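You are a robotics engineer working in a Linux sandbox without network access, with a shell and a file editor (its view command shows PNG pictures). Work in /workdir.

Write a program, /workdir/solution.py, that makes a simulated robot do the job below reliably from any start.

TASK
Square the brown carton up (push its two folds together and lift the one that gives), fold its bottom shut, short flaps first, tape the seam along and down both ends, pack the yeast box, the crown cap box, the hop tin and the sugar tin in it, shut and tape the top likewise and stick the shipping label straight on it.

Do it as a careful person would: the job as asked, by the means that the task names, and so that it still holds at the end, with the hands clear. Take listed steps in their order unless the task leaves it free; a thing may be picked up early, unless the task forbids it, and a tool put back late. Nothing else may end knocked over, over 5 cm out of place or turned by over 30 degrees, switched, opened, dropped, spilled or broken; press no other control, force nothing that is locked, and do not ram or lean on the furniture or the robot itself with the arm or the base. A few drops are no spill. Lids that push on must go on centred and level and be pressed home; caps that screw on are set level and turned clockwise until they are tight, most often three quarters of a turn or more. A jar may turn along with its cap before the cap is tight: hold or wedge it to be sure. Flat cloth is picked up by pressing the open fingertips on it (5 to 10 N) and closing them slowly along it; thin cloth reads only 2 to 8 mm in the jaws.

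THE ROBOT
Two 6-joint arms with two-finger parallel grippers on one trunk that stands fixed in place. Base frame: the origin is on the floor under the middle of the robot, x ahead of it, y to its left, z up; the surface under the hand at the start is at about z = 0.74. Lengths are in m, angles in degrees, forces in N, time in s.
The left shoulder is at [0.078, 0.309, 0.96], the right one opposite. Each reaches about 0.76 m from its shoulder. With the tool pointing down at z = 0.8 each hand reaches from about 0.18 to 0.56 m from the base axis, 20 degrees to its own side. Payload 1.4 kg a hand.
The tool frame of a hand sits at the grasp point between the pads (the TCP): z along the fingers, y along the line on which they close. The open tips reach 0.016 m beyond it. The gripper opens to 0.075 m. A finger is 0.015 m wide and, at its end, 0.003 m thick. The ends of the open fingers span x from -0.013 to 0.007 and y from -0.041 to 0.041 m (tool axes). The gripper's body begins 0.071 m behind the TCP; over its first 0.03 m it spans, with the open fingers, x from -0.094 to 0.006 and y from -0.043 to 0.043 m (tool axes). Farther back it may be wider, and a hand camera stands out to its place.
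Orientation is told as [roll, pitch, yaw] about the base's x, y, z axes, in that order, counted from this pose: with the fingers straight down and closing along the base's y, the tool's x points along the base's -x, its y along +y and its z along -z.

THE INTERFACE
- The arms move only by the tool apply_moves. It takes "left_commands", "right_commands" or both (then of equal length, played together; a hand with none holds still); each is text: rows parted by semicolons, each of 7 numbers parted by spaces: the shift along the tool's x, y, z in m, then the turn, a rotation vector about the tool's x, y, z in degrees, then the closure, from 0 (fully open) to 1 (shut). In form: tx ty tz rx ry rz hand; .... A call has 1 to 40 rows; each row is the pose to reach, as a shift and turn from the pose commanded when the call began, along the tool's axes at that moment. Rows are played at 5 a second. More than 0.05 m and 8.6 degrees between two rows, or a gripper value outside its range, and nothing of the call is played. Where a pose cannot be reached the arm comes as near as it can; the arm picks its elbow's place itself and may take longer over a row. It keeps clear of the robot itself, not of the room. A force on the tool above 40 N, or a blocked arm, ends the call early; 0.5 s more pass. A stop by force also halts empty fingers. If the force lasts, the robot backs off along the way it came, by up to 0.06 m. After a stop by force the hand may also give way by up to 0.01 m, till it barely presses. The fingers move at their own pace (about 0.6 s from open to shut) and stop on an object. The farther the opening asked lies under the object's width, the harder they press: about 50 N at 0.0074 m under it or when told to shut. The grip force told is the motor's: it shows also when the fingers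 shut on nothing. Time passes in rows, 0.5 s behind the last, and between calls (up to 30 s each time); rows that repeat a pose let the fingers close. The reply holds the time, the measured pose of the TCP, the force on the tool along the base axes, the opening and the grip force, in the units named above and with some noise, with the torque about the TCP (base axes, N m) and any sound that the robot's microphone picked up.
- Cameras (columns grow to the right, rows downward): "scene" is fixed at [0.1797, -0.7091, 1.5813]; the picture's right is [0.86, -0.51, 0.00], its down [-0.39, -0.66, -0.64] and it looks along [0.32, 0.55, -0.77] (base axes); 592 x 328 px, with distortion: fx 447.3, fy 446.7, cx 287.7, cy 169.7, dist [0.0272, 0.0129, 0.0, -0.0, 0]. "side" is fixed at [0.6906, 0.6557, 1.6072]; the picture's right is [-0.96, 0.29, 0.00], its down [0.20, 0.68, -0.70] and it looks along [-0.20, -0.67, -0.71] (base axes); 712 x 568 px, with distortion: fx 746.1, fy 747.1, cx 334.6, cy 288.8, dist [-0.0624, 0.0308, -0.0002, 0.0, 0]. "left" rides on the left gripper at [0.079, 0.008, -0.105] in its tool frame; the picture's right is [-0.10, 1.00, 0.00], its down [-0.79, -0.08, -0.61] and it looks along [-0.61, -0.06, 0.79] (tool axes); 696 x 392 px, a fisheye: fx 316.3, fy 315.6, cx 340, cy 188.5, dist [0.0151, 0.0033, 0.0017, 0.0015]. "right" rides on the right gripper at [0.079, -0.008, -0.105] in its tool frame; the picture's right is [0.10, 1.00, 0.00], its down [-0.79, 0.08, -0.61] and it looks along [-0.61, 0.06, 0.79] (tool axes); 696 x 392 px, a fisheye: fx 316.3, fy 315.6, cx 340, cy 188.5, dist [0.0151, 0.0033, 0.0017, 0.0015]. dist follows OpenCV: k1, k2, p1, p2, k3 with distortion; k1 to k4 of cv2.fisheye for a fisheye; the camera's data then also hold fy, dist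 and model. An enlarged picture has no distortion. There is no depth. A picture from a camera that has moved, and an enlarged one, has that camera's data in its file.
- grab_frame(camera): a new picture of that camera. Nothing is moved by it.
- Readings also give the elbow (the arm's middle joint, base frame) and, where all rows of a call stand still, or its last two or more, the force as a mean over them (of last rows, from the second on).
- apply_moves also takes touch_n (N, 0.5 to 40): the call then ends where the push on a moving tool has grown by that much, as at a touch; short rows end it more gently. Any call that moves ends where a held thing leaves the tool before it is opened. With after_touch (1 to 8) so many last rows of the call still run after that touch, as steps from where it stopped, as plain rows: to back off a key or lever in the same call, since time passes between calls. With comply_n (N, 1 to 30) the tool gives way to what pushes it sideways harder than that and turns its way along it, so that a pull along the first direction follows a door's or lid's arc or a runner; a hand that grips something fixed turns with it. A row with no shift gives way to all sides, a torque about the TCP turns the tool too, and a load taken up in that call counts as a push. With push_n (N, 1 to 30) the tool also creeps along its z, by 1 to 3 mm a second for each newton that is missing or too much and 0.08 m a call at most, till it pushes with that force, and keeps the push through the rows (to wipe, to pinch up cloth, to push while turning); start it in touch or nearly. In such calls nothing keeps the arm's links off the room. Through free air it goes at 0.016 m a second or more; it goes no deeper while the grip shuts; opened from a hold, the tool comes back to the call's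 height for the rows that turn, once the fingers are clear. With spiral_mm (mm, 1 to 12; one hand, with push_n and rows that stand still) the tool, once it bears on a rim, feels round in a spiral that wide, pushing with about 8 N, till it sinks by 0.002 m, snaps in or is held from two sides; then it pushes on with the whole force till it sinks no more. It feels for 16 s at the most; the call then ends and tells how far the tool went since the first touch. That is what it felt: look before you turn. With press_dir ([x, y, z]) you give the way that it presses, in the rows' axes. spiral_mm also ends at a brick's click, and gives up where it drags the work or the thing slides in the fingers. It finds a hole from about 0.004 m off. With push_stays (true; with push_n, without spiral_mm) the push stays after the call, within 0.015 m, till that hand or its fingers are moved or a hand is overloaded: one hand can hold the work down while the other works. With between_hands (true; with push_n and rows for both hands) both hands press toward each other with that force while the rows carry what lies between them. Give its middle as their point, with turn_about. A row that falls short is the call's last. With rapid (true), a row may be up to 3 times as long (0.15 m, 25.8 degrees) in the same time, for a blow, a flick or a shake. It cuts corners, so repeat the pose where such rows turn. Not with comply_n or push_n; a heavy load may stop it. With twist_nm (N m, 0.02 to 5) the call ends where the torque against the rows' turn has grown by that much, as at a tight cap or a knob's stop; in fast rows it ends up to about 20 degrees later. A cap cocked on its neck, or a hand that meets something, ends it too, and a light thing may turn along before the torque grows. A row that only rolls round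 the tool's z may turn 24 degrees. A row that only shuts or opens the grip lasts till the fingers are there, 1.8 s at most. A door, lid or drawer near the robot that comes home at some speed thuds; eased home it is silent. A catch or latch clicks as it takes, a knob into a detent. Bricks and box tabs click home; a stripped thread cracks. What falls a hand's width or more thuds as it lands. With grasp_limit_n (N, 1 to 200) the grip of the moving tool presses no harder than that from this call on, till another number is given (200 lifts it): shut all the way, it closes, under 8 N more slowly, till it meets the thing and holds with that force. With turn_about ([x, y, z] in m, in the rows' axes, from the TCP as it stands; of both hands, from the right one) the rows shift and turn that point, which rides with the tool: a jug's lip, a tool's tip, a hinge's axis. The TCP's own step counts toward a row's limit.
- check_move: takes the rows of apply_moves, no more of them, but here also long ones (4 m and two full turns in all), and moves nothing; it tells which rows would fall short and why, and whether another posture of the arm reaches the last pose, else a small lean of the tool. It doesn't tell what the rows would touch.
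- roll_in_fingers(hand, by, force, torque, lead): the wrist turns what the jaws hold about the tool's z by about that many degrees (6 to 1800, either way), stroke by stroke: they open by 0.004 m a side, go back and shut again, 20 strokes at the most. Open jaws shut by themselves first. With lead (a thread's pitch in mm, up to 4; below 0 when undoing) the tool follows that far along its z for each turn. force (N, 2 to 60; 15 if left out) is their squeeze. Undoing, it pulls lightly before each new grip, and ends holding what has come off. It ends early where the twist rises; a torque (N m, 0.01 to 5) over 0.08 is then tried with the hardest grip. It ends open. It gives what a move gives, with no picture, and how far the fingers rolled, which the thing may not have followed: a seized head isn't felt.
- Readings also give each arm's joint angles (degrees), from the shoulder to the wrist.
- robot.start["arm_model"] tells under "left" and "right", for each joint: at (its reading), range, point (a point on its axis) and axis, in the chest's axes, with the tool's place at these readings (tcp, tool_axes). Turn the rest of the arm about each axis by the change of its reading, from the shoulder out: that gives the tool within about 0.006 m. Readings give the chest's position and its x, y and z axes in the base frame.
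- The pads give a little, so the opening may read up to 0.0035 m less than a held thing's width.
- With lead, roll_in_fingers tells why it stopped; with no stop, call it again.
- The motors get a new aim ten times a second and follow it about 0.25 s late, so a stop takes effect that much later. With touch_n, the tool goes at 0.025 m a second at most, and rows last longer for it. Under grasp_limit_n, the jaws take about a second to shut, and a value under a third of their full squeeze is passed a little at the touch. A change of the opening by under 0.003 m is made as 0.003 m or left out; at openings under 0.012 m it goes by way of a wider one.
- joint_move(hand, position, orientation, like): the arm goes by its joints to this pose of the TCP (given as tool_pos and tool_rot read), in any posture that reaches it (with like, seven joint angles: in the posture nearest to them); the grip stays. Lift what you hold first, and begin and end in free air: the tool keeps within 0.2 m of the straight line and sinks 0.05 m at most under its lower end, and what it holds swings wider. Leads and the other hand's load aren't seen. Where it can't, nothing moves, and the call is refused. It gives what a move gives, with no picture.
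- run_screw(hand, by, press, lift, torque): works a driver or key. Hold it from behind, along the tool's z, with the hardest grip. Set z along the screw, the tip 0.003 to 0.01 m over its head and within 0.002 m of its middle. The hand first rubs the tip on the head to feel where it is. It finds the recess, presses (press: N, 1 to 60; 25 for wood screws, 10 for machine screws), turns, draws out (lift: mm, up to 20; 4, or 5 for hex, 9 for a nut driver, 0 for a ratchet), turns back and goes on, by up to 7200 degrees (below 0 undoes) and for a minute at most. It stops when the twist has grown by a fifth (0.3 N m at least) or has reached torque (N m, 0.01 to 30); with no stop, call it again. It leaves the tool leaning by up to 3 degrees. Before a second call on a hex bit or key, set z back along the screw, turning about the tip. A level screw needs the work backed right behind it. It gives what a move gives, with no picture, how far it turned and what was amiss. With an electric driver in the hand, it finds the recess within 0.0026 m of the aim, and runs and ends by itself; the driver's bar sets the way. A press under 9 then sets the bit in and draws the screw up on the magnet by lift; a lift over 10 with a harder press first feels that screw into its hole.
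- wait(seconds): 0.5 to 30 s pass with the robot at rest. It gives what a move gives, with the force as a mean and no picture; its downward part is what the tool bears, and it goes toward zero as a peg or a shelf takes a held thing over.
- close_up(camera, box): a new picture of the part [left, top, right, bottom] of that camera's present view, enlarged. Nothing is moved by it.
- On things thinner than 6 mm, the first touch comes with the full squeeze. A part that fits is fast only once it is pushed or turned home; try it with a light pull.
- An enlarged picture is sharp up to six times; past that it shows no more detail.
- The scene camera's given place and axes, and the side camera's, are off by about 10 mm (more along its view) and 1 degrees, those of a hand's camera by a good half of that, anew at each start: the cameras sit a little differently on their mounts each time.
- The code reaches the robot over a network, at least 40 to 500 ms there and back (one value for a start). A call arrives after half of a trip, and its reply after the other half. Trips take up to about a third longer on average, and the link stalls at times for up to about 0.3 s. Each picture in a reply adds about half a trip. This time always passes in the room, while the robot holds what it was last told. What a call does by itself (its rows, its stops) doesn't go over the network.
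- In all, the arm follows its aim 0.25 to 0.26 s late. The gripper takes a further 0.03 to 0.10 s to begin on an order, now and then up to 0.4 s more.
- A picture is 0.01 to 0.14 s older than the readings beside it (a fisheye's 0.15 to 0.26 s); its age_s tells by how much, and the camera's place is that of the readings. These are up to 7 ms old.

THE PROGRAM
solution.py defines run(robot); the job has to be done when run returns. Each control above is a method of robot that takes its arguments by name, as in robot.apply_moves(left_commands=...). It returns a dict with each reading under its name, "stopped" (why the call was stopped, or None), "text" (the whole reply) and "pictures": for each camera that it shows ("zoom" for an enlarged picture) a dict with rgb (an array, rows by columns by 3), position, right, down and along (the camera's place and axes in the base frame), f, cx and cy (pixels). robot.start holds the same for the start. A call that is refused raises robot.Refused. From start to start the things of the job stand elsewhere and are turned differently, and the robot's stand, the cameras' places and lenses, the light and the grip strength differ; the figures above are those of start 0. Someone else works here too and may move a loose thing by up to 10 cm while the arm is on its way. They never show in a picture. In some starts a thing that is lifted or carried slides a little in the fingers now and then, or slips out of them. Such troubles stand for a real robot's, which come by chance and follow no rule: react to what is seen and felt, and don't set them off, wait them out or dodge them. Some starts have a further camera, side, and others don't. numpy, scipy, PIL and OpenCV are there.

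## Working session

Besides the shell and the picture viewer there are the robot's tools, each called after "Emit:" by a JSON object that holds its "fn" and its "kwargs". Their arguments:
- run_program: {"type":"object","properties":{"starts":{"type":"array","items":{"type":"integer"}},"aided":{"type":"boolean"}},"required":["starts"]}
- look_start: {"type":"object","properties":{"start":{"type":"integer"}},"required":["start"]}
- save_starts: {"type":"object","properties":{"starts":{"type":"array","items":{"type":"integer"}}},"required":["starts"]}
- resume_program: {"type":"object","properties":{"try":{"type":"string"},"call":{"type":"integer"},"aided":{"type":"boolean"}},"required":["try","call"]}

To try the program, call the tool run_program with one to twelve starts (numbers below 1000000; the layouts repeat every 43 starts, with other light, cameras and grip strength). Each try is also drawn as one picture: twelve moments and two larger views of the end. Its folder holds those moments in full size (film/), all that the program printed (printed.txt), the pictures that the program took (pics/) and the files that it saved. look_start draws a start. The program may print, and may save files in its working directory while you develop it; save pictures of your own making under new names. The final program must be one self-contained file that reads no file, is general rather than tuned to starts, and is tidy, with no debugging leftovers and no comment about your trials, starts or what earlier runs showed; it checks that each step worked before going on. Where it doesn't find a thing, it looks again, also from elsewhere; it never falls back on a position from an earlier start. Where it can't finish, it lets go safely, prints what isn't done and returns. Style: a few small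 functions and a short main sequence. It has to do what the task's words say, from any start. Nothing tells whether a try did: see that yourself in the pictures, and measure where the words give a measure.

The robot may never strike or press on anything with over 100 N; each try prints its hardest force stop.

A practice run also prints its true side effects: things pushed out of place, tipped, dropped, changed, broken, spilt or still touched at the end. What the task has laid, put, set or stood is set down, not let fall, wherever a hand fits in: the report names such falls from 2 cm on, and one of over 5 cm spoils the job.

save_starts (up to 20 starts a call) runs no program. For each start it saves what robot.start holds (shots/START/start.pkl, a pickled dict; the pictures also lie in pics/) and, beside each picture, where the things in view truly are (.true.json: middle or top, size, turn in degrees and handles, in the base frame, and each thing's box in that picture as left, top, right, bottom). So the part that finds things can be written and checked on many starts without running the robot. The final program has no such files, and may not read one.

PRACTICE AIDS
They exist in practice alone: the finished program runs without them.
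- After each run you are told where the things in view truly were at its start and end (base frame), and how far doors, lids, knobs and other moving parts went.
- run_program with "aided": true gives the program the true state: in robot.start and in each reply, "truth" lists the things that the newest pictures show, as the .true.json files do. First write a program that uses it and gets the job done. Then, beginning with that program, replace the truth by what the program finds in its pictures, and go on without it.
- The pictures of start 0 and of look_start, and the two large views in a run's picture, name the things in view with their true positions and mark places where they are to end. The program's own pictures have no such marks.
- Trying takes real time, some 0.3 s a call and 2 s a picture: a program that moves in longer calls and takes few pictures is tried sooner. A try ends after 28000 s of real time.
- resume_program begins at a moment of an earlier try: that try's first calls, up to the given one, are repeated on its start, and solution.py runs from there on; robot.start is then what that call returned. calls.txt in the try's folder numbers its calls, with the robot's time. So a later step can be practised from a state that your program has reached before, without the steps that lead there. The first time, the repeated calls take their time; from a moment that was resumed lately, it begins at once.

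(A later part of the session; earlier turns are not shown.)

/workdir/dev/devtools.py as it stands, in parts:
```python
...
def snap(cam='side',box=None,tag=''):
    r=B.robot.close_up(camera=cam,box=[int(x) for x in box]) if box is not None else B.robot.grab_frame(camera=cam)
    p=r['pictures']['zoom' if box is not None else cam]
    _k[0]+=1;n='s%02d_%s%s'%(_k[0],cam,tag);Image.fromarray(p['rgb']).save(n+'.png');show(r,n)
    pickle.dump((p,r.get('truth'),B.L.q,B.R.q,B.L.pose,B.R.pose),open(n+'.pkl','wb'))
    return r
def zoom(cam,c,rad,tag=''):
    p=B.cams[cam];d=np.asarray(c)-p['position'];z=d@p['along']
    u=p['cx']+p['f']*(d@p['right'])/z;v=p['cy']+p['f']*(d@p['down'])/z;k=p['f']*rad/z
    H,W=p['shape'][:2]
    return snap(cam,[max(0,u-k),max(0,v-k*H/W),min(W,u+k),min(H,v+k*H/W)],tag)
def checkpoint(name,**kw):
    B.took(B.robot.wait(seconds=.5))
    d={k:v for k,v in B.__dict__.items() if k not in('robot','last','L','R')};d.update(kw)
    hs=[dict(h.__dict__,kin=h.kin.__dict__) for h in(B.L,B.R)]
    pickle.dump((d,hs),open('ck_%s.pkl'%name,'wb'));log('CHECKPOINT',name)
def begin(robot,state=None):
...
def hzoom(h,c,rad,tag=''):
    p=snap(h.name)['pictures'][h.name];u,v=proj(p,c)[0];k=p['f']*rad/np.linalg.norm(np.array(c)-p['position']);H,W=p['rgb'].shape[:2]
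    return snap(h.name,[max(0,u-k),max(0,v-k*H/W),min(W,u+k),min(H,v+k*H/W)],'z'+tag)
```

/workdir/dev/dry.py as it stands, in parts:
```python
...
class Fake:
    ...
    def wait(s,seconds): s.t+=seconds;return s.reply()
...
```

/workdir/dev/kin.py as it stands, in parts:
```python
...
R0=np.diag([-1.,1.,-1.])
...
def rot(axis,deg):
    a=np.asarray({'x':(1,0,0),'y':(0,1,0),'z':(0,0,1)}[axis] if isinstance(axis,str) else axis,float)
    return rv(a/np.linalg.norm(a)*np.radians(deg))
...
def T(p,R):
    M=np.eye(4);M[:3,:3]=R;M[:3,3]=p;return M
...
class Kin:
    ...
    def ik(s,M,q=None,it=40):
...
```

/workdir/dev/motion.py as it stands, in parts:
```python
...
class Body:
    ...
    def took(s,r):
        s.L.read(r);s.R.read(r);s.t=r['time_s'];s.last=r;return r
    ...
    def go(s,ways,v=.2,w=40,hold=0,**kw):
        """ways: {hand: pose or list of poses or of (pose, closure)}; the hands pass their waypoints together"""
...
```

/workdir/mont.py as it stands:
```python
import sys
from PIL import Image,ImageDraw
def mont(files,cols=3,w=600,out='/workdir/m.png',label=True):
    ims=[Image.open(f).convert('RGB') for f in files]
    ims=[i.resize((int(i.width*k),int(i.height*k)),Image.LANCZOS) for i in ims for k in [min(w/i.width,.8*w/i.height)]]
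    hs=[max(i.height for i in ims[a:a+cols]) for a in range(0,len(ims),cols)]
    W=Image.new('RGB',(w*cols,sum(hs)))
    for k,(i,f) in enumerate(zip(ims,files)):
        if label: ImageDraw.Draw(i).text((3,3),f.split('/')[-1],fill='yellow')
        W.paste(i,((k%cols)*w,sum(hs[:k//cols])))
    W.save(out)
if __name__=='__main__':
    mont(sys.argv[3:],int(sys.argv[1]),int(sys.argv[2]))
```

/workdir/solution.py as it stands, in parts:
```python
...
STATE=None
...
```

```bash
cd /workdir; ls; ls dev runs; cat dev/kin.py dev/motion.py dev/devtools.py dev/e3.py dev/mk.py
```

```text
dev
last.sh
m.png
mont.py
pics
runs
shots
solution.py
start0
summ.py
dev:
devtools.py
dry.py
e1.py
e2.py
e3.py
kin.py
mk.py
motion.py
t0.py
tr.py

runs:
004_start3
005_start15
005_start27
005_start29
006_start8
007_start8
008_start8
009_start8
010_start8
011_start38
012_start5
013_start38
014_start5
import numpy as np
from scipy.spatial.transform import Rotation as Rot
R0=np.diag([-1.,1.,-1.])
def rv(v): return Rot.from_rotvec(np.asarray(v,float)).as_matrix()
def rot(axis,deg):
    a=np.asarray({'x':(1,0,0),'y':(0,1,0),'z':(0,0,1)}[axis] if isinstance(axis,str) else axis,float)
    return rv(a/np.linalg.norm(a)*np.radians(deg))
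def logr(R): return Rot.from_matrix(R).as_rotvec()
def rpy(r): return Rot.from_euler('xyz',r,degrees=True).as_matrix()@R0
def to_rpy(R):
    import warnings
    with warnings.catch_warnings():
        warnings.simplefilter('ignore')
        return Rot.from_matrix(R@R0).as_euler('xyz',degrees=True)
def T(p,R):
    M=np.eye(4);M[:3,:3]=R;M[:3,3]=p;return M
def unit(v):
    v=np.asarray(v,float);return v/np.linalg.norm(v)
def frame(z,y):
    z=unit(z);y=np.asarray(y,float);y=unit(y-z*(y@z));return np.c_[np.cross(y,z),y,z]
J=[0,1,3,4,5,6]
def skew(a): return np.array([[0,-a[2],a[1]],[a[2],0,-a[0]],[-a[1],a[0],0]])
class Kin:
    def __init__(s,start,hand):
        m=start['arm_model'][hand];c=np.array(start['chest position'])
        s.q0=np.radians(m['at'])[J];s.lim=np.radians(m['range'])[J]
        s.pt=np.array(m['point'])[J]+c;s.ax=np.array([unit(m['axis'][j]) for j in J])
        u,_,v=np.linalg.svd(np.array(m['tool_axes']).T)
        s.T0=T(np.array(m['tcp'])+c,u@v)
        s.K=[skew(a) for a in s.ax];s.K2=[k@k for k in s.K]
    def chain(s,q):
        R=np.eye(3);t=np.zeros(3);P=[];A=[]
        for i in range(6):
            P.append(R@s.pt[i]+t);A.append(R@s.ax[i])
            d=q[i]-s.q0[i];Ri=np.eye(3)+np.sin(d)*s.K[i]+(1-np.cos(d))*s.K2[i]
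            t=t+R@(s.pt[i]-Ri@s.pt[i]);R=R@Ri
        return T(R@s.T0[:3,3]+t,R@s.T0[:3,:3]),np.array(P),np.array(A)
    def fk(s,q): return s.chain(q)[0]
    def ik(s,M,q=None,it=40):
        q=s.q0.copy() if q is None else np.array(q,float)
        for _ in range(it):
            F,P,A=s.chain(q)
            e=np.r_[M[:3,3]-F[:3,3],.2*logr(M[:3,:3]@F[:3,:3].T)]
            if e@e<1e-9:break
            Jm=np.r_[np.cross(A,F[:3,3]-P).T,.2*A.T]
            d=Jm.T@np.linalg.solve(Jm@Jm.T+1e-4*np.eye(6),e)
            q=np.clip(q+d*min(1,.5/np.abs(d).max()),s.lim[:,0],s.lim[:,1])
        return q,np.linalg.norm(e)
import re
def between(A,B,t):
    return T(A[:3,3]+t*(B[:3,3]-A[:3,3]),A[:3,:3]@rv(t*logr(A[:3,:3].T@B[:3,:3])))
def apart(A,B):
    return np.linalg.norm(A[:3,3]-B[:3,3]),np.degrees(np.linalg.norm(logr(A[:3,:3].T@B[:3,:3])))
def shifted(M,d): return T(M[:3,3]+np.asarray(d,float),M[:3,:3])
class Hand:
    def __init__(s,start,name):
        s.name=name;s.kin=Kin(start,name);s.read(start);s.cmd=s.pose.copy();s.shut=0.
    def read(s,r):
        n=s.name
        s.pose=T(r[n+'_tool_pos'],rpy(r[n+'_tool_rot']));s.q=np.radians(r[n+'_joint angles'])[J]
        s.force=np.array(r.get(n+'_mean force',r[n+'_contact_force']));s.gap=r[n+'_finger_gap'];s.torque=np.array(r[n+'_ft_torque'])
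class Body:
    def __init__(s,robot):
        s.robot=robot;s.L=Hand(robot.start,'left');s.R=Hand(robot.start,'right');s.t=0
    def took(s,r):
        s.L.read(r);s.R.read(r);s.t=r['time_s'];s.last=r;return r
    def play(s,tracks,**kw):
        """tracks: {hand: [(pose, closure), ...]} one entry a row"""
        n=max(len(t) for t in tracks.values())
        tracks={h:t+[t[-1]]*(n-len(t)) for h,t in tracks.items()}
        for a in range(0,n,40):
            args={}
            for h,t in tracks.items():
                inv=np.linalg.inv(h.cmd);rows=[]
                for M,c in t[a:a+40]:
                    D=inv@M;rows.append(' '.join('%.5f'%v for v in (*D[:3,3],*np.degrees(logr(D[:3,:3])),c)))
                args[h.name+'_commands']=';'.join(rows)
            r=s.took(s.robot.apply_moves(**args,**kw))
            m=re.search(r'stopped in row (\d+)',r['text'])
            for h,t in tracks.items():
                part=t[a:a+40]
                if 'is now the measured one' in r['text']: h.cmd=h.pose.copy()
                elif r['stopped'] and m:
                    line=[h.cmd]+[M for M,_ in part[:int(m.group(1))]]
                    c=[between(A,B,u) for A,B in list(zip(line,line[1:]))[-4:] for u in np.linspace(0,1,11)]
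                    h.cmd=min(c,key=lambda M:np.dot(apart(M,h.pose),(1,.003)));h.shut=part[int(m.group(1))-1][1]
                else: h.cmd,h.shut=part[-1]
            log('play',n,kw or '',*[x for h in tracks for x in (h.name[0],h.pose[:3,3],'err',(h.pose[:3,3]-h.cmd[:3,3])*1000//1,'%.1fdeg'%apart(h.pose,h.cmd)[1],'F',h.force.round(1),'gap',h.gap,'q',np.degrees(h.q).round().astype(int))],*extra(r))
            if r['stopped']: return r['stopped']
    def go(s,ways,v=.2,w=40,hold=0,**kw):
        """ways: {hand: pose or list of poses or of (pose, closure)}; the hands pass their waypoints together"""
        ways={h:[p if isinstance(p,tuple) else (p,None) for p in (ps if isinstance(ps,list) else [ps])] for h,ps in ways.items()}
        n=max(len(p) for p in ways.values())
        at={h:(h.cmd,h.shut) for h in ways};tracks={h:[] for h in ways}
        for i in range(n):
            to={}
            for h,p in ways.items():
                M,c=p[min(i,len(p)-1)];to[h]=(at[h][0] if M is None else M,at[h][1] if c is None else c)
            k=max(1,*[int(np.ceil(max(np.divide(apart(at[h][0],to[h][0]),(min(v,.24)/5,min(w,42)/5)))-1e-6)) for h in ways])
            for h in ways: tracks[h]+=[(between(at[h][0],to[h][0],(j+1)/k),to[h][1]) for j in range(k)]
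            at=to
        for h in ways: tracks[h]+=[at[h]]*hold
        return s.play(tracks,**kw)
    def jump(s,h,M,like=None):
        kw={} if like is None else {'like':[float(x) for x in np.insert(np.degrees(like),2,0)]}
        s.took(s.robot.joint_move(hand=h.name,position=[float(x) for x in M[:3,3]],orientation=[float(x) for x in to_rpy(M[:3,:3])],**kw));h.cmd=M.copy()
        log('jump',h.name,h.pose[:3,3],np.degrees(h.q).round())
KP=np.array([80,80,80,12,12,12.])
def loaded(h,G,F,at=(0,0,.012)):
    """the pose to command so that the hand stands at G while it pushes with F at the tool point `at`"""
    q,_=h.kin.ik(G,h.q);M,P,A=h.kin.chain(q)
    return h.kin.fk(q+np.cross(A,M[:3,3]+M[:3,:3]@at-P)@np.asarray(F,float)/KP)
import pickle,base64,zlib,time
from PIL import Image
np.set_printoptions(precision=3,suppress=True,linewidth=200)
_log=open('log.txt','a');B=None;_t0=time.time()
def log(*a):
    _log.write(('[%d %.0fs] '%(B.robot._n-1 if B else 0,B.t if B else 0))+' '.join(str(x) for x in a)+'\n');_log.flush()
def extra(r):
    return [l for l in r['text'].split('\n') if not re.match(r'(time_s|stops so far|left_|right_|chest|(left|right) joints allow|truth)',l)]
def truth(r): return {t['name']:t for t in r.get('truth',[])}
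def show(r,tag=''):
    o=[]
    for n,t in truth(r).items():
        if 'now' in t and (abs(t['now'])>1 or 'wall' in n): o.append('%s %.1f'%(''.join(w[0] for w in n.split()[2:])+('' if 'wall' in n else ''),t['now']))
        elif n in SHOW: o.append('%s %s y%s t%s'%(n,t['centre'],t['yaw'],t['tilt']))
    log('  ',tag,'; '.join(sorted(o)))
_k=[0];SHOW=["brown carton"]
def snap(cam='side',box=None,tag=''):
    r=B.robot.close_up(camera=cam,box=[int(x) for x in box]) if box is not None else B.robot.grab_frame(camera=cam)
    p=r['pictures']['zoom' if box is not None else cam]
    _k[0]+=1;n='s%02d_%s%s'%(_k[0],cam,tag);Image.fromarray(p['rgb']).save(n+'.png');show(r,n)
    pickle.dump((p,r.get('truth'),B.L.q,B.R.q,B.L.pose,B.R.pose),open(n+'.pkl','wb'))
    return r
def zoom(cam,c,rad,tag=''):
    p=B.cams[cam];d=np.asarray(c)-p['position'];z=d@p['along']
    u=p['cx']+p['f']*(d@p['right'])/z;v=p['cy']+p['f']*(d@p['down'])/z;k=p['f']*rad/z
    H,W=p['shape'][:2]
    return snap(cam,[max(0,u-k),max(0,v-k*H/W),min(W,u+k),min(H,v+k*H/W)],tag)
def checkpoint(name,**kw):
    B.took(B.robot.wait(seconds=.5))
    d={k:v for k,v in B.__dict__.items() if k not in('robot','last','L','R')};d.update(kw)
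    hs=[dict(h.__dict__,kin=h.kin.__dict__) for h in(B.L,B.R)]
    pickle.dump((d,hs),open('ck_%s.pkl'%name,'wb'));log('CHECKPOINT',name)
def begin(robot,state=None):
    global B
    if state is None:
        B=Body(robot);B.cams={k:dict({a:b for a,b in p.items() if a!='rgb'},shape=p['rgb'].shape) for k,p in robot.start['pictures'].items()}
    else:
        d,hs=pickle.loads(zlib.decompress(base64.b64decode(state)))
        B=Body.__new__(Body);B.__dict__.update(d);B.robot=robot
        for n,x in zip('LR',hs):
            h=Hand.__new__(Hand);h.__dict__.update(x);h.kin=Kin.__new__(Kin);h.kin.__dict__.update(x['kin']);setattr(B,n,h)
    return B
CAM={'left':(np.array([.079,.008,-.105]),np.array([[-.10,1,0],[-.79,-.08,-.61],[-.61,-.06,.79]]).T),'right':(np.array([.079,-.008,-.105]),np.array([[.10,1,0],[-.79,.08,-.61],[-.61,.06,.79]]).T)}
def proj(p,X):
    d=np.atleast_2d(X)-p['position'];x,y,z=d@p['right'],d@p['down'],d@p['along'];k=p.get('dist',[0]*5)
    if p.get('model')=='fisheye':
        r=np.hypot(x,y)+1e-12;t=np.arctan2(r,z);s=t*(1+k[0]*t**2+k[1]*t**4+k[2]*t**6+k[3]*t**8)/r
    else:
        r2=(x*x+y*y)/z**2;s=(1+k[0]*r2+k[1]*r2**2)/z
    return np.c_[p['cx']+p['f']*s*x,p['cy']+p.get('fy',p['f'])*s*y]
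def hzoom(h,c,rad,tag=''):
    p=snap(h.name)['pictures'][h.name];u,v=proj(p,c)[0];k=p['f']*rad/np.linalg.norm(np.array(c)-p['position']);H,W=p['rgb'].shape[:2]
    return snap(h.name,[max(0,u-k),max(0,v-k*H/W),min(W,u+k),min(H,v+k*H/W)],'z'+tag)
def run(robot):
    B=begin(robot,STATE);L,R=B.L,B.R
    def Mr(el): return rot('y',el-90)@rot('z',90)@R0
    def tip(p,M): return T(np.array(p)-M@(0,0,.016),M)
    y=-.15;xh=.4295;ML=rot('x',-20)@rot('z',-30)@R0
    B.go({R:(tip((.325,y,.82),Mr(50)),1),L:(tip((.49,-.03,.82),ML),1)})
    B.go({R:tip((.325,y,.74),Mr(50)),L:tip((.49,-.03,.735),ML)},v=.1)
    B.go({R:tip((.355,y,.738),Mr(50))},v=.03,hold=1)
    checkpoint('c')
    def arc(a,r=.072): return tip((xh-r*np.cos(np.radians(a)),y,.746+r*np.sin(np.radians(a))),Mr(50+max(0,a-30)/3))
    a0=0
    for a1 in(20,45,80):
        B.go({R:[arc(a) for a in np.arange(a0+5,a1+1,5)]},v=.05,hold=1);snap('side')
        a0=a1-15
        B.go({R:[arc(a) for a in np.arange(a1,a0-1,-5)]},v=.05,hold=1);snap('side')
    B.go({R:[arc(a) for a in np.arange(a0,10,-5)]},v=.08,hold=1);zoom('side',(.45,-.1,.8),.2)
    B.took(robot.wait(seconds=5));snap('side')
    checkpoint('d')
import sys,base64,zlib
src=''.join(open('/workdir/dev/'+f).read()+'\n' for f in ('kin.py','motion.py','devtools.py'))
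st='None'
if len(sys.argv)>2: st=repr(base64.b64encode(zlib.compress(open(sys.argv[2],'rb').read())).decode())
src+='STATE=%s\n'%st+open(sys.argv[1]).read()
compile(src,'s','exec');open('/workdir/solution.py','w').write(src)
```

View /workdir/start0/pics/000_side.png

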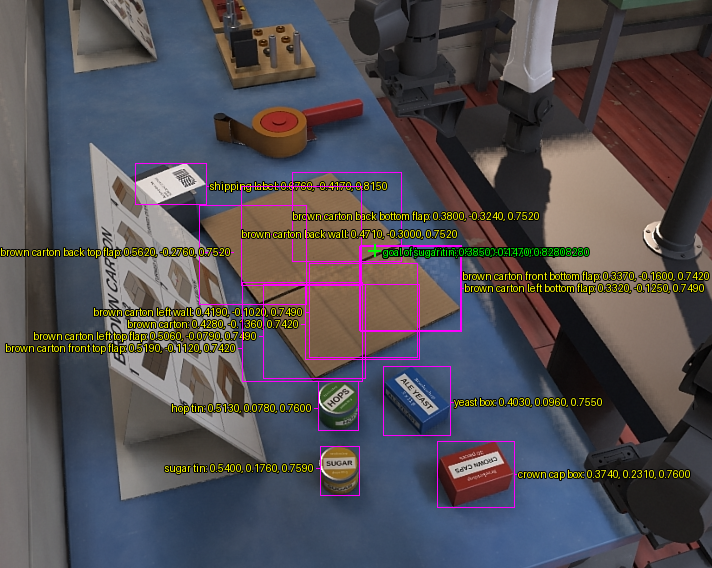

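```bash
cd /workdir/dev; cat dry.py tr.py; cat ../last.sh; sed -i 's/(.49,-.03,/(.455,-.02,/g' e3.py; python3 mk.py e3.py; python3 dry.py 5
```

```text
"""kinematic dry run of /workdir/solution.py: python3 dry.py START"""
import sys,pickle,os,numpy as np,io
os.makedirs('/tmp/dry',exist_ok=True);os.chdir('/tmp/dry');open('log.txt','w').close()
ns={};exec(compile(open('/workdir/solution.py').read(),'sol','exec'),ns)
st=pickle.load(open(f'/workdir/shots/{sys.argv[1]}/start.pkl','rb'))
class Fake:
    class Refused(Exception): pass
    def __init__(s): s.start=st;s._n=1;s.t=0;s.m=None
    def init(s):
        if s.m is None:
            B=ns['B'];s.m={h.name:[h.kin,h.q.copy(),h.cmd.copy(),0] for h in(B.L,B.R)}
    def reply(s):
        s.init();s._n+=1;r=dict(text='',stopped=None,time_s=s.t,pictures={},truth=[])
        for n,(k,q,c,g) in s.m.items():
            M=k.fk(q);r.update({n+'_tool_pos':M[:3,3],n+'_tool_rot':ns['to_rpy'](M[:3,:3]),n+'_joint angles':np.insert(np.degrees(q),2,0),n+'_contact_force':[0,0,0],n+'_ft_torque':[0,0,0],n+'_finger_gap':.075*(1-g),n+'_grip_force':0})
        return r
    def apply_moves(s,**kw):
        s.init()
        for n in s.m:
            if n+'_commands' not in kw: continue
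            k,q,c,g=s.m[n];worst=(0,)
            rows=[np.array(x.split(),float) for x in kw[n+'_commands'].split(';')]
            for i,x in enumerate(rows):
                M=c@ns['T'](x[:3],ns['rv'](np.radians(x[3:6])));q,e=k.ik(M,q)
                if e>worst[0]: worst=(e,i+1,len(rows),np.degrees(q).round(),M[:3,3])
            if worst[0]>.002: print('call',s._n,n,'SHORT',*worst)
            s.m[n]=[k,q,M,x[6]]
        s.t+=len(rows)/5+.7;return s.reply()
    def wait(s,seconds): s.t+=seconds;return s.reply()
    def joint_move(s,hand,position,orientation,like=None):
        s.init();k,q,c,g=s.m[hand];M=ns['T'](position,ns['rpy'](orientation))
        q,e=k.ik(M,q if like is None else np.radians(like)[ns['J']],200)
        if e>.002: print('call',s._n,hand,'JUMP SHORT',e)
        s.m[hand]=[k,q,M,g];s.t+=2;return s.reply()
    def grab_frame(s,camera):
        r=s.reply();r['pictures']={camera:st['pictures'][camera]};return r
    def close_up(s,camera,box):
        r=s.reply();r['pictures']={'zoom':st['pictures'][camera]};return r
f=Fake();ns['run'](f);print('dry ok: %d calls, %.0f s'%(f._n-1,f.t))
import json,glob,numpy as np
def things(s):
    T={}
    for f in glob.glob(f'/workdir/shots/{s}/pics/*.true.json'):
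        for t in json.load(open(f))['things']: T[t['name']]=t
    return T
def cframe(T):
    i=T['brown carton inside'];a=np.radians(i['yaw']+90);X=np.array([np.cos(a),np.sin(a)]);Y=np.array([-X[1],X[0]])
    return np.array(i['top'][:2])+.045*X+.12*Y,X,Y
if __name__=='__main__':
  for s in range(43):
    T=things(s);A,X,Y=cframe(T);o=[]
    for n in('yeast box','crown cap box','hop tin','sugar tin'):
        t=T[n];a=np.radians(t['yaw']);u=np.array([np.cos(a),np.sin(a)]);v=np.array([-u[1],u[0]])
        g=np.linspace(-.5,.5,9);P=np.array([t['centre'][:2]+i*u*t['size'][0]+j*v*t['size'][1] for i in g for j in g if 'box' in n or i*i+j*j<=.251])
        x,y=(P-A)@X,(P-A)@Y
        if (abs(x)<.055).any(): o.append(y[abs(x)<.055].min())
    print(s,'%.0f'%(1000*min(o+[.3])),end='; ')
#!/bin/bash
# usage: last.sh cols width [glob] : montage of the newest run's snaps
d=$(ls -dt /workdir/runs/*/ | head -1); rm -f /workdir/m.png
python3 /workdir/mont.py ${1:-3} ${2:-500} $(ls $d${3:-s[0-9]*}.png); echo $d
dry ok: 21 calls, 29 s
```

Emit:
{"fn": "run_program", "kwargs": {"starts": [5], "aided": true}}

```text
start 5: the program ran to its end; ended at 35 s after 21 calls; force stops 0; side effects: kit carton left is still touched; picture: runs/015_start5/film.png
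truly, at the start (base frame, m): brown carton middle [0.48, -0.025, 0.742], turned -90.0 degrees; yeast box middle [0.635, 0.355, 0.755], turned -146.0 degrees; brown carton inside top [0.435, -0.025, 0.828], turned -90.0 degrees; crown cap box middle [0.475, 0.292, 0.76], turned 67.0 degrees; hop tin middle [0.674, 0.058, 0.76], turned -66.0 degrees; sugar tin middle [0.636, 0.208, 0.759], turned 87.0 degrees; shipping label middle [0.665, -0.38, 0.815], turned -90.0 degrees; brown carton back bottom flap middle [0.386, -0.195, 0.752], turned to 0.0 degrees (shut 90.0, open 0.0); brown carton front bottom flap middle [0.386, -0.025, 0.742], turned to 0.0 degrees (shut 90.0, open 0.0); brown carton left bottom flap middle [0.39, 0.01, 0.749], turned to 0.0 degrees (shut 90.0, open 0.0); brown carton right bottom flap middle [0.39, -0.23, 0.745], turned to -0.0 degrees (shut 90.0, open 0.0); brown carton back wall middle [0.48, -0.195, 0.752], turned to 178.0 degrees (shut 90.0, open 0.0); brown carton left wall middle [0.48, 0.01, 0.749], turned to 2.0 degrees (shut 90.0, open 0.0); brown carton right wall middle [0.48, -0.23, 0.745], turned to 2.0 degrees (shut 90.0, open 0.0); brown carton back top flap middle [0.574, -0.195, 0.752], turned to 0.0 degrees (shut 90.0, open 0.0); brown carton front top flap middle [0.574, -0.025, 0.742], turned to 0.0 degrees (shut 90.0, open 0.0)
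truly, at the end (base frame, m): brown carton middle [0.484, -0.025, 0.742], turned -88.0 degrees; yeast box middle [0.635, 0.355, 0.755], turned -146.0 degrees; brown carton inside top [0.44, -0.026, 0.828], turned -88.0 degrees; crown cap box middle [0.475, 0.292, 0.76], turned 67.0 degrees; hop tin middle [0.674, 0.058, 0.76], turned -66.0 degrees; sugar tin middle [0.636, 0.208, 0.759], turned 87.0 degrees; shipping label middle [0.665, -0.38, 0.815], turned -90.0 degrees; brown carton left wall middle [0.483, 0.01, 0.749], turned to 2.0 degrees (shut 90.0, open 0.0); brown carton front bottom flap middle [0.39, -0.028, 0.742], turned to 0.0 degrees (shut 90.0, open 0.0); brown carton left bottom flap middle [0.393, 0.008, 0.749], turned to 0.0 degrees (shut 90.0, open 0.0); brown carton back bottom flap middle [0.395, -0.198, 0.752], turned to -0.7 degrees (shut 90.0, open 0.0); brown carton right bottom flap middle [0.4, -0.233, 0.745], turned to -0.0 degrees (shut 90.0, open 0.0); brown carton left top flap middle [0.573, 0.012, 0.749], turned to 0.0 degrees (shut 90.0, open 0.0); brown carton front top flap middle [0.578, -0.023, 0.742], turned to 0.0 degrees (shut 90.0, open 0.0); brown carton back wall middle [0.489, -0.195, 0.752], turned to 178.0 degrees (shut 90.0, open 0.0); brown carton right wall middle [0.49, -0.23, 0.745], turned to 2.0 degrees (shut 90.0, open 0.0)
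truly, parts that move: brown carton back bottom flap turns from 90 (shut) to 0 (open) degrees: 0 at the start, -0.7 to 0.1 on the way, -0.7 at the end; brown carton front bottom flap turns from 90 (shut) to 0 (open) degrees: 0 at the start, 0 to 0 on the way, 0 at the end; brown carton left bottom flap turns from 90 (shut) to 0 (open) degrees: 0 at the start, 0 to 0 on the way, 0 at the end; brown carton right bottom flap turns from 90 (shut) to 0 (open) degrees: -0 at the start, -0 to -0 on the way, -0 at the end; brown carton back wall turns from 90 (shut) to 0 (open) degrees: 178 at the start, 178 to 178 on the way, 178 at the end; brown carton left wall turns from 90 (shut) to 0 (open) degrees: 2 at the start, 2 to 2 on the way, 2 at the end; brown carton right wall turns from 90 (shut) to 0 (open) degrees: 2 at the start, 2 to 2 on the way, 2 at the end; brown carton back top flap turns from 90 (shut) to 0 (open) degrees: 0 at the start, 0 to 0 on the way, 0 at the end
```

```bash
cd /workdir; cut -c1-260 runs/015_start5/log.txt; ./last.sh 4 400
```

```text
[1 4s] play 15  r [ 0.314 -0.149  0.832] err [-1.  0. -1.] 0.3deg F [1.8 1.5 0.4] gap 0.0 q [ 53   7 148  -2 121 -45] l [ 0.456 -0.012  0.837] err [1. 2. 1.] 0.3deg F [-12.3   6.9  -1.4] gap 0.0 q [32 60 48 61 73  4]
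[2 5s] play 5  r [ 0.315 -0.15   0.753] err [-1.  0.  0.] 0.2deg F [-0.5  0.2  4.5] gap 0.0 q [ 53  29 151 -26 121 -45] l [ 0.457 -0.016  0.768] err [ 2. -2. 17.] 0.3deg F [ 5.6 -1.8  5.6] gap 0.0 q [33 65 55 49 73  4]
[3 7s] play 7  r [ 0.34  -0.154  0.751] err [-5. -5.  1.] 0.9deg F [-2.4 -1.8  2.8] gap 0.0 q [ 48  31 147 -27 119 -50]
[4 9s] CHECKPOINT c
[5 10s] play 6  r [ 0.35  -0.148  0.78 ] err [-2.  1. -3.] 0.6deg F [ 0.2  0.5 -1.9] gap 0.0 q [ 47  24 146 -19 117 -51]
[6 10s]    s01_side brown carton [0.484, -0.025, 0.742] y-88.0 t0; bw 178.0; lw 2.0; rw 2.0
[7 13s] play 5  r [ 0.348 -0.15   0.765] err [0. 0. 0.] 0.4deg F [ 0.5 -0.4  1. ] gap 0.0 q [ 47  28 146 -24 118 -51]
[8 13s]    s02_side brown carton [0.484, -0.025, 0.742] y-88.0 t0; bw 178.0; lw 2.0; rw 2.0
[9 16s] play 9  r [ 0.368 -0.152  0.809] err [-2. -2. -2.] 0.4deg F [ 1.5  2.3 -2. ] gap 0.0 q [ 42  18 139  -3 113 -53]
[10 16s]    s03_side brown carton [0.484, -0.025, 0.742] y-88.0 t0; bw 178.0; lw 2.0; rw 2.0
[11 18s] play 5  r [ 0.357 -0.15   0.795] err [ 0. -1.  0.] 0.5deg F [ 0.4 -0.6  0.5] gap 0.0 q [ 45  20 145 -15 117 -52]
[12 18s]    s04_side brown carton [0.484, -0.025, 0.742] y-88.0 t0; bw 178.0; lw 2.0; rw 2.0
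[13 21s] play 11  r [ 0.411 -0.15   0.834] err [-1. -1.  2.] 0.6deg F [-1.  -0.8  0. ] gap 0.0 q [ 34  21 119  20 103 -58]
[14 21s]    s05_side brown carton [0.484, -0.025, 0.742] y-88.0 t0; bw 178.0; lw 2.0; rw 2.0
[15 24s] play 5  r [ 0.391 -0.151  0.824] err [-1. -2. -2.] 0.8deg F [ 1.3  1.2 -0.7] gap 0.0 q [ 37  19 128  11 107 -56]
[16 24s]    s06_side brown carton [0.484, -0.025, 0.742] y-88.0 t0; bw 178.0; lw 2.0; rw 2.0
[17 27s] play 12  r [ 0.35  -0.149  0.778] err [-1.  0.  1.] 0.1deg F [ 0.1 -0.1  1.3] gap 0.0 q [ 47  24 146 -20 118 -51]
[18 27s]    s07_side brown carton [0.484, -0.025, 0.742] y-88.0 t0; bw 178.0; lw 2.0; rw 2.0
[20 34s]    s08_side brown carton [0.484, -0.025, 0.742] y-88.0 t0; bw 178.0; lw 2.0; rw 2.0
[21 35s] CHECKPOINT d
/workdir/runs/015_start5/
```

View /workdir/m.png

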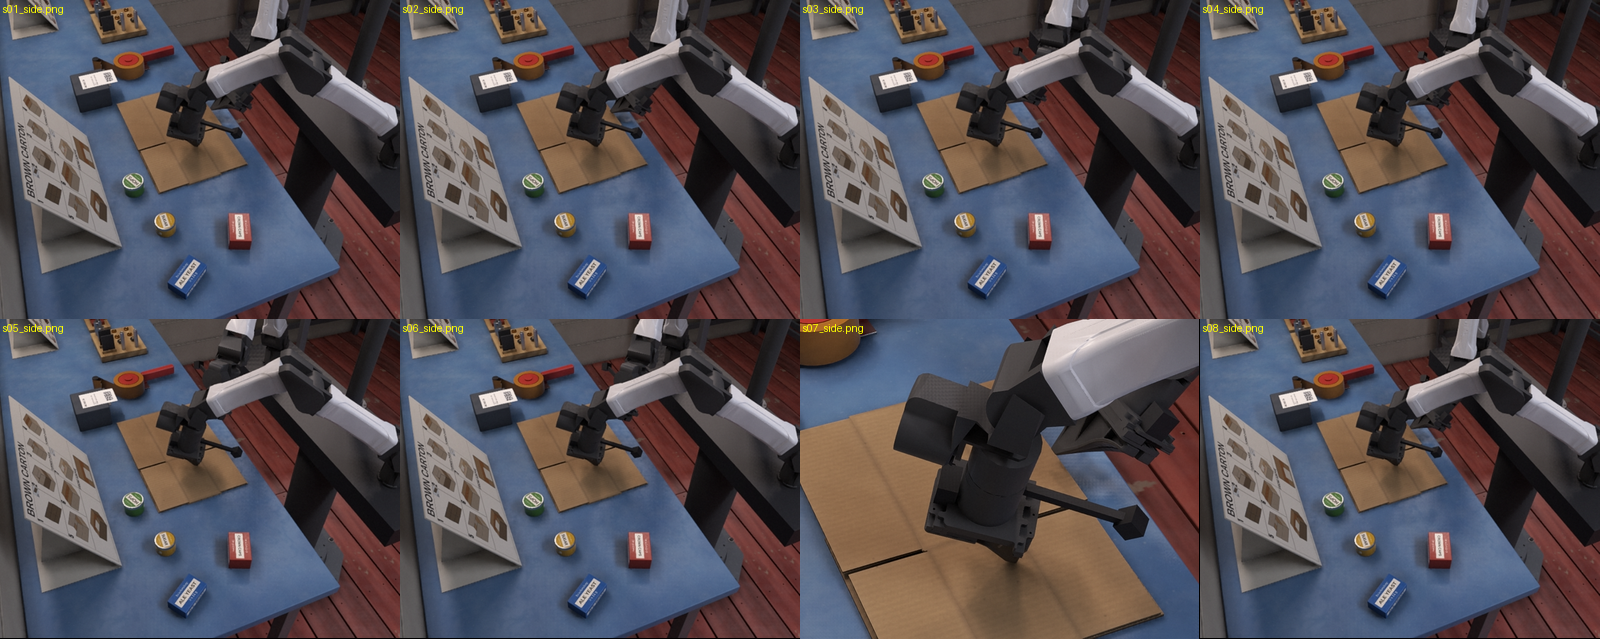

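```bash
cd /workdir/dev; cat > e3.py <<'E'
def run(robot):
    B=begin(robot,STATE);L,R=B.L,B.R
    def Mr(el,yaw=35): return rot('z',yaw)@rot('y',el-90)@rot('z',90)@R0
    def tip(p,M,o=(0,0,.016)): return T(np.array(p)-M@o,M)
    o=(0,.040,.016)
    y=-.16;xh=.4295;ML=rot('x',-20)@rot('z',-30)@R0
    B.go({R:(tip((.32,y,.82),Mr(30),o),0),L:(tip((.455,-.02,.82),ML),1)})
    B.go({R:tip((.32,y,.74),Mr(30),o),L:tip((.455,-.02,.73),ML)},v=.1)
    B.go({R:tip((.352,y,.738),Mr(30),o)},v=.03,hold=1)
    hzoom(R,(.345,y,.745),.05)
    checkpoint('c')
    def arc(a,r=.07): return tip((xh-r*np.cos(np.radians(a)),y,.742+r*np.sin(np.radians(a))),Mr(30+max(0,a-20)/2),o)
    a0=0
    for a1 in(20,45,80):
        B.go({R:[arc(a) for a in np.arange(a0+5,a1+1,5)]},v=.05,hold=1);snap('right')
        a0=a1-15
        B.go({R:[arc(a) for a in np.arange(a1,a0-1,-5)]},v=.05,hold=1);snap('side')
    B.go({R:[arc(a) for a in np.arange(a0,10,-5)]},v=.08,hold=1);zoom('side',(.45,-.1,.8),.2)
    B.took(robot.wait(seconds=5));snap('side')
    checkpoint('d')
E
python3 mk.py e3.py; python3 dry.py 5; grep -E "play" /tmp/dry/log.txt | cut -c1-200 | head -4
```

```text
call 1 right SHORT 0.019163249353374316 17 17 [ 39.  -1. 175. -56.  93. -88.] [ 0.325 -0.156  0.863]
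call 2 right SHORT 0.10833731068388024 5 5 [ 39.  53. 175. -88.  93. -88.] [ 0.325 -0.156  0.783]
call 3 right SHORT 0.10383787287043106 1 7 [ 37.  52. 175. -88.  92. -89.] [ 0.33  -0.156  0.782]
call 7 right SHORT 0.03702593783252622 1 6 [ 32.  46. 169. -88.  87. -92.] [ 0.361 -0.156  0.786]
call 9 right SHORT 0.019682329721173782 5 5 [ 31.  44. 168. -88.  87. -92.] [ 0.365 -0.156  0.791]
call 11 right SHORT 0.005533520042548181 1 9 [ 31.  41. 168. -88.  86. -92.] [ 0.366 -0.156  0.797]
dry ok: 23 calls, 29 s
[1 4s] play 17  r [ 0.336 -0.148  0.874] err [10.  8. 11.] 2.2deg F [0 0 0] gap 0.075 q [ 39  -1 175 -56  93 -88] l [ 0.455 -0.015  0.835] err [-1. -1.  0.] 0.0deg F [0 0 0] gap 0.0 q [33 60 48 61 73 
[2 6s] play 5  r [ 0.279 -0.193  0.726] err [-46. -37. -58.] 20.4deg F [0 0 0] gap 0.075 q [ 39  53 175 -88  93 -88] l [ 0.455 -0.015  0.745] err [-1.  0.  0.] 0.0deg F [0 0 0] gap 0.0 q [33 67 56 46 
[3 8s] play 7  r [ 0.334 -0.171  0.748] err [-23. -15. -33.] 10.1deg F [0 0 0] gap 0.075 q [ 32  49 169 -88  88 -91] 
[7 10s] play 6  r [ 0.369 -0.156  0.809] err [-1. -1. -1.] 0.0deg F [0 0 0] gap 0.075 q [ 30  34 169 -83  86 -92] 
```

```bash
cd /workdir/dev; cat > ws.py <<'E'
import pickle,sys,numpy as np
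from kin import *
st=pickle.load(open('/workdir/shots/5/start.pkl','rb'))
K={h:Kin(st,h) for h in('left','right')}
def solve(h,M):
    k=K[h];best=None
    b=k.pt[0];w=M[:3,3]-M[:3,:3]@(0.044,0,.2);a=np.arctan2(w[1]-b[1],w[0]-b[0])
    for j6 in(-90,0,90):
      for j4 in(-50,40):
        q,e=k.ik(M,np.r_[a,np.radians([30,110,j4,90,j6])],30)
        if best is None or e<best[1]: best=(q,e)
        if e<1e-3: return best
    return best
def tip(p,M,o=(0,0,.016)): return T(np.array(p)-M@o,M)
if __name__=='__main__':
  print(np.degrees(K['right'].lim).round().tolist(),K['right'].pt.round(3).tolist())
  for h in('right','left'):
    for x,y in((.25,-.1),(.3,-.1),(.35,-.1),(.25,0),(.3,0),(.35,0),(.3,-.2),(.35,-.2)):
        s=''
        for yaw in range(-90,91,10):
            els=[el for el in(20,25,30,35,40,50) if solve(h,tip((x,y,.74),rot('z',yaw)@rot('y',el-90)@rot('z',90 if h=='right' else -90)@R0,(0,.04 if h=='right' else -.04,.016)))[1]<1e-3]
            s+=' %3s'%(min(els) if els else '.')
        print(h[0],x,'%5.2f'%y,s)
  print('           ',' '.join('%3d'%a for a in range(-90,91,10)))
E
time python3 ws.py
```

```text
[[-148.0, 173.0], [-88.0, 118.0], [2.0, 175.0], [-88.0, 88.0], [2.0, 178.0], [-118.0, 118.0]] [[0.06, -0.3, 0.919], [0.077, -0.289, 0.96], [0.149, -0.242, 1.21], [0.361, -0.105, 1.199], [0.394, -0.084, 1.125], [0.361, -0.105, 1.09]]
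r 0.25 -0.10   40  35  30  25  20  20  20  20  20  20  20  25  30  35  40  50  50   .   .
r 0.3 -0.10   40  35  30  25  20  20  20  20  20  20  20  25  30  35  35  35  35   .   .
r 0.35 -0.10   50  40  35  25  20  20  20  20  20  20  20  25  30  30  30  30  25   .   .
r 0.25  0.00    .  50  50  50  35  30  20  20  20  20  20  20  20  25  30  30  30  30  25
r 0.3  0.00    .   .  50  50  35  25  20  20  20  20  20  20  20  25  30  30  30  25  20
r 0.35  0.00    .   .   .  50  35  25  20  20  20  20  20  20  20  25  25  25  25  20   .
r 0.3 -0.20   25  20  20  20  20  20  20  20  20  25  35  50  50  50  50   .   .   .   .
r 0.35 -0.20   30  25  20  20  20  20  20  20  20  25  35  35  35  35  35   .   .   .   .
l 0.25 -0.10   20  20  20  20  25  20  20  25  25  20  20  25  40   .   .   .   .   .   .
l 0.3 -0.10   20  20  20  20  20  20  20  20  20  20  20  20  50   .   .   .   .   .   .
l 0.35 -0.10   20  20  20  20  20  20  20  20  20  20  20  20   .   .   .   .   .   .   .
l 0.25  0.00   25  30  30  30  30  25  20  25  25  20  20  20  20  30  35  40  50  50   .
l 0.3  0.00   20  25  30  30  30  25  20  20  20  20  20  20  20  25  35  50  50   .   .
l 0.35  0.00    .  20  25  25  25  25  20  20  20  20  20  20  20  25  35  50   .   .   .
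l 0.3 -0.20   20  20  20  20  20  20  20  20  20  20   .   .   .   .   .   .   .   .   .
l 0.35 -0.20   20  20  20  20  20  20  20  20  20  20   .   .   .   .   .   .   .   .   .
            -90 -80 -70 -60 -50 -40 -30 -20 -10   0  10  20  30  40  50  60  70  80  90
real	0m25.445s
user	0m25.106s
sys	0m0.061s
```

```bash
cd /workdir/dev; sed -i 's/yaw=35/yaw=0/' e3.py; python3 mk.py e3.py; python3 dry.py 5; grep -E "play" /tmp/dry/log.txt | cut -c1-200 | head -4
```

```text
dry ok: 23 calls, 29 s
[1 4s] play 15  r [ 0.326 -0.16   0.863] err [ 0.  0. -1.] 0.0deg F [0 0 0] gap 0.075 q [ 56   7 159 -30 136 -53] l [ 0.455 -0.015  0.835] err [-1.  0.  0.] 0.0deg F [0 0 0] gap 0.0 q [33 60 48 61 73 
[2 5s] play 5  r [ 0.326 -0.16   0.783] err [0. 0. 0.] 0.0deg F [0 0 0] gap 0.075 q [ 56  37 159 -59 136 -53] l [ 0.455 -0.015  0.745] err [-1.  0.  0.] 0.0deg F [0 0 0] gap 0.0 q [33 67 56 46 73  4] 
[3 8s] play 7  r [ 0.358 -0.16   0.781] err [0. 0. 0.] 0.0deg F [0 0 0] gap 0.075 q [ 50  39 155 -62 132 -59] 
[7 10s] play 6  r [ 0.37  -0.16   0.809] err [0. 0. 0.] 0.0deg F [0 0 0] gap 0.075 q [ 48  30 155 -54 130 -61] 
```

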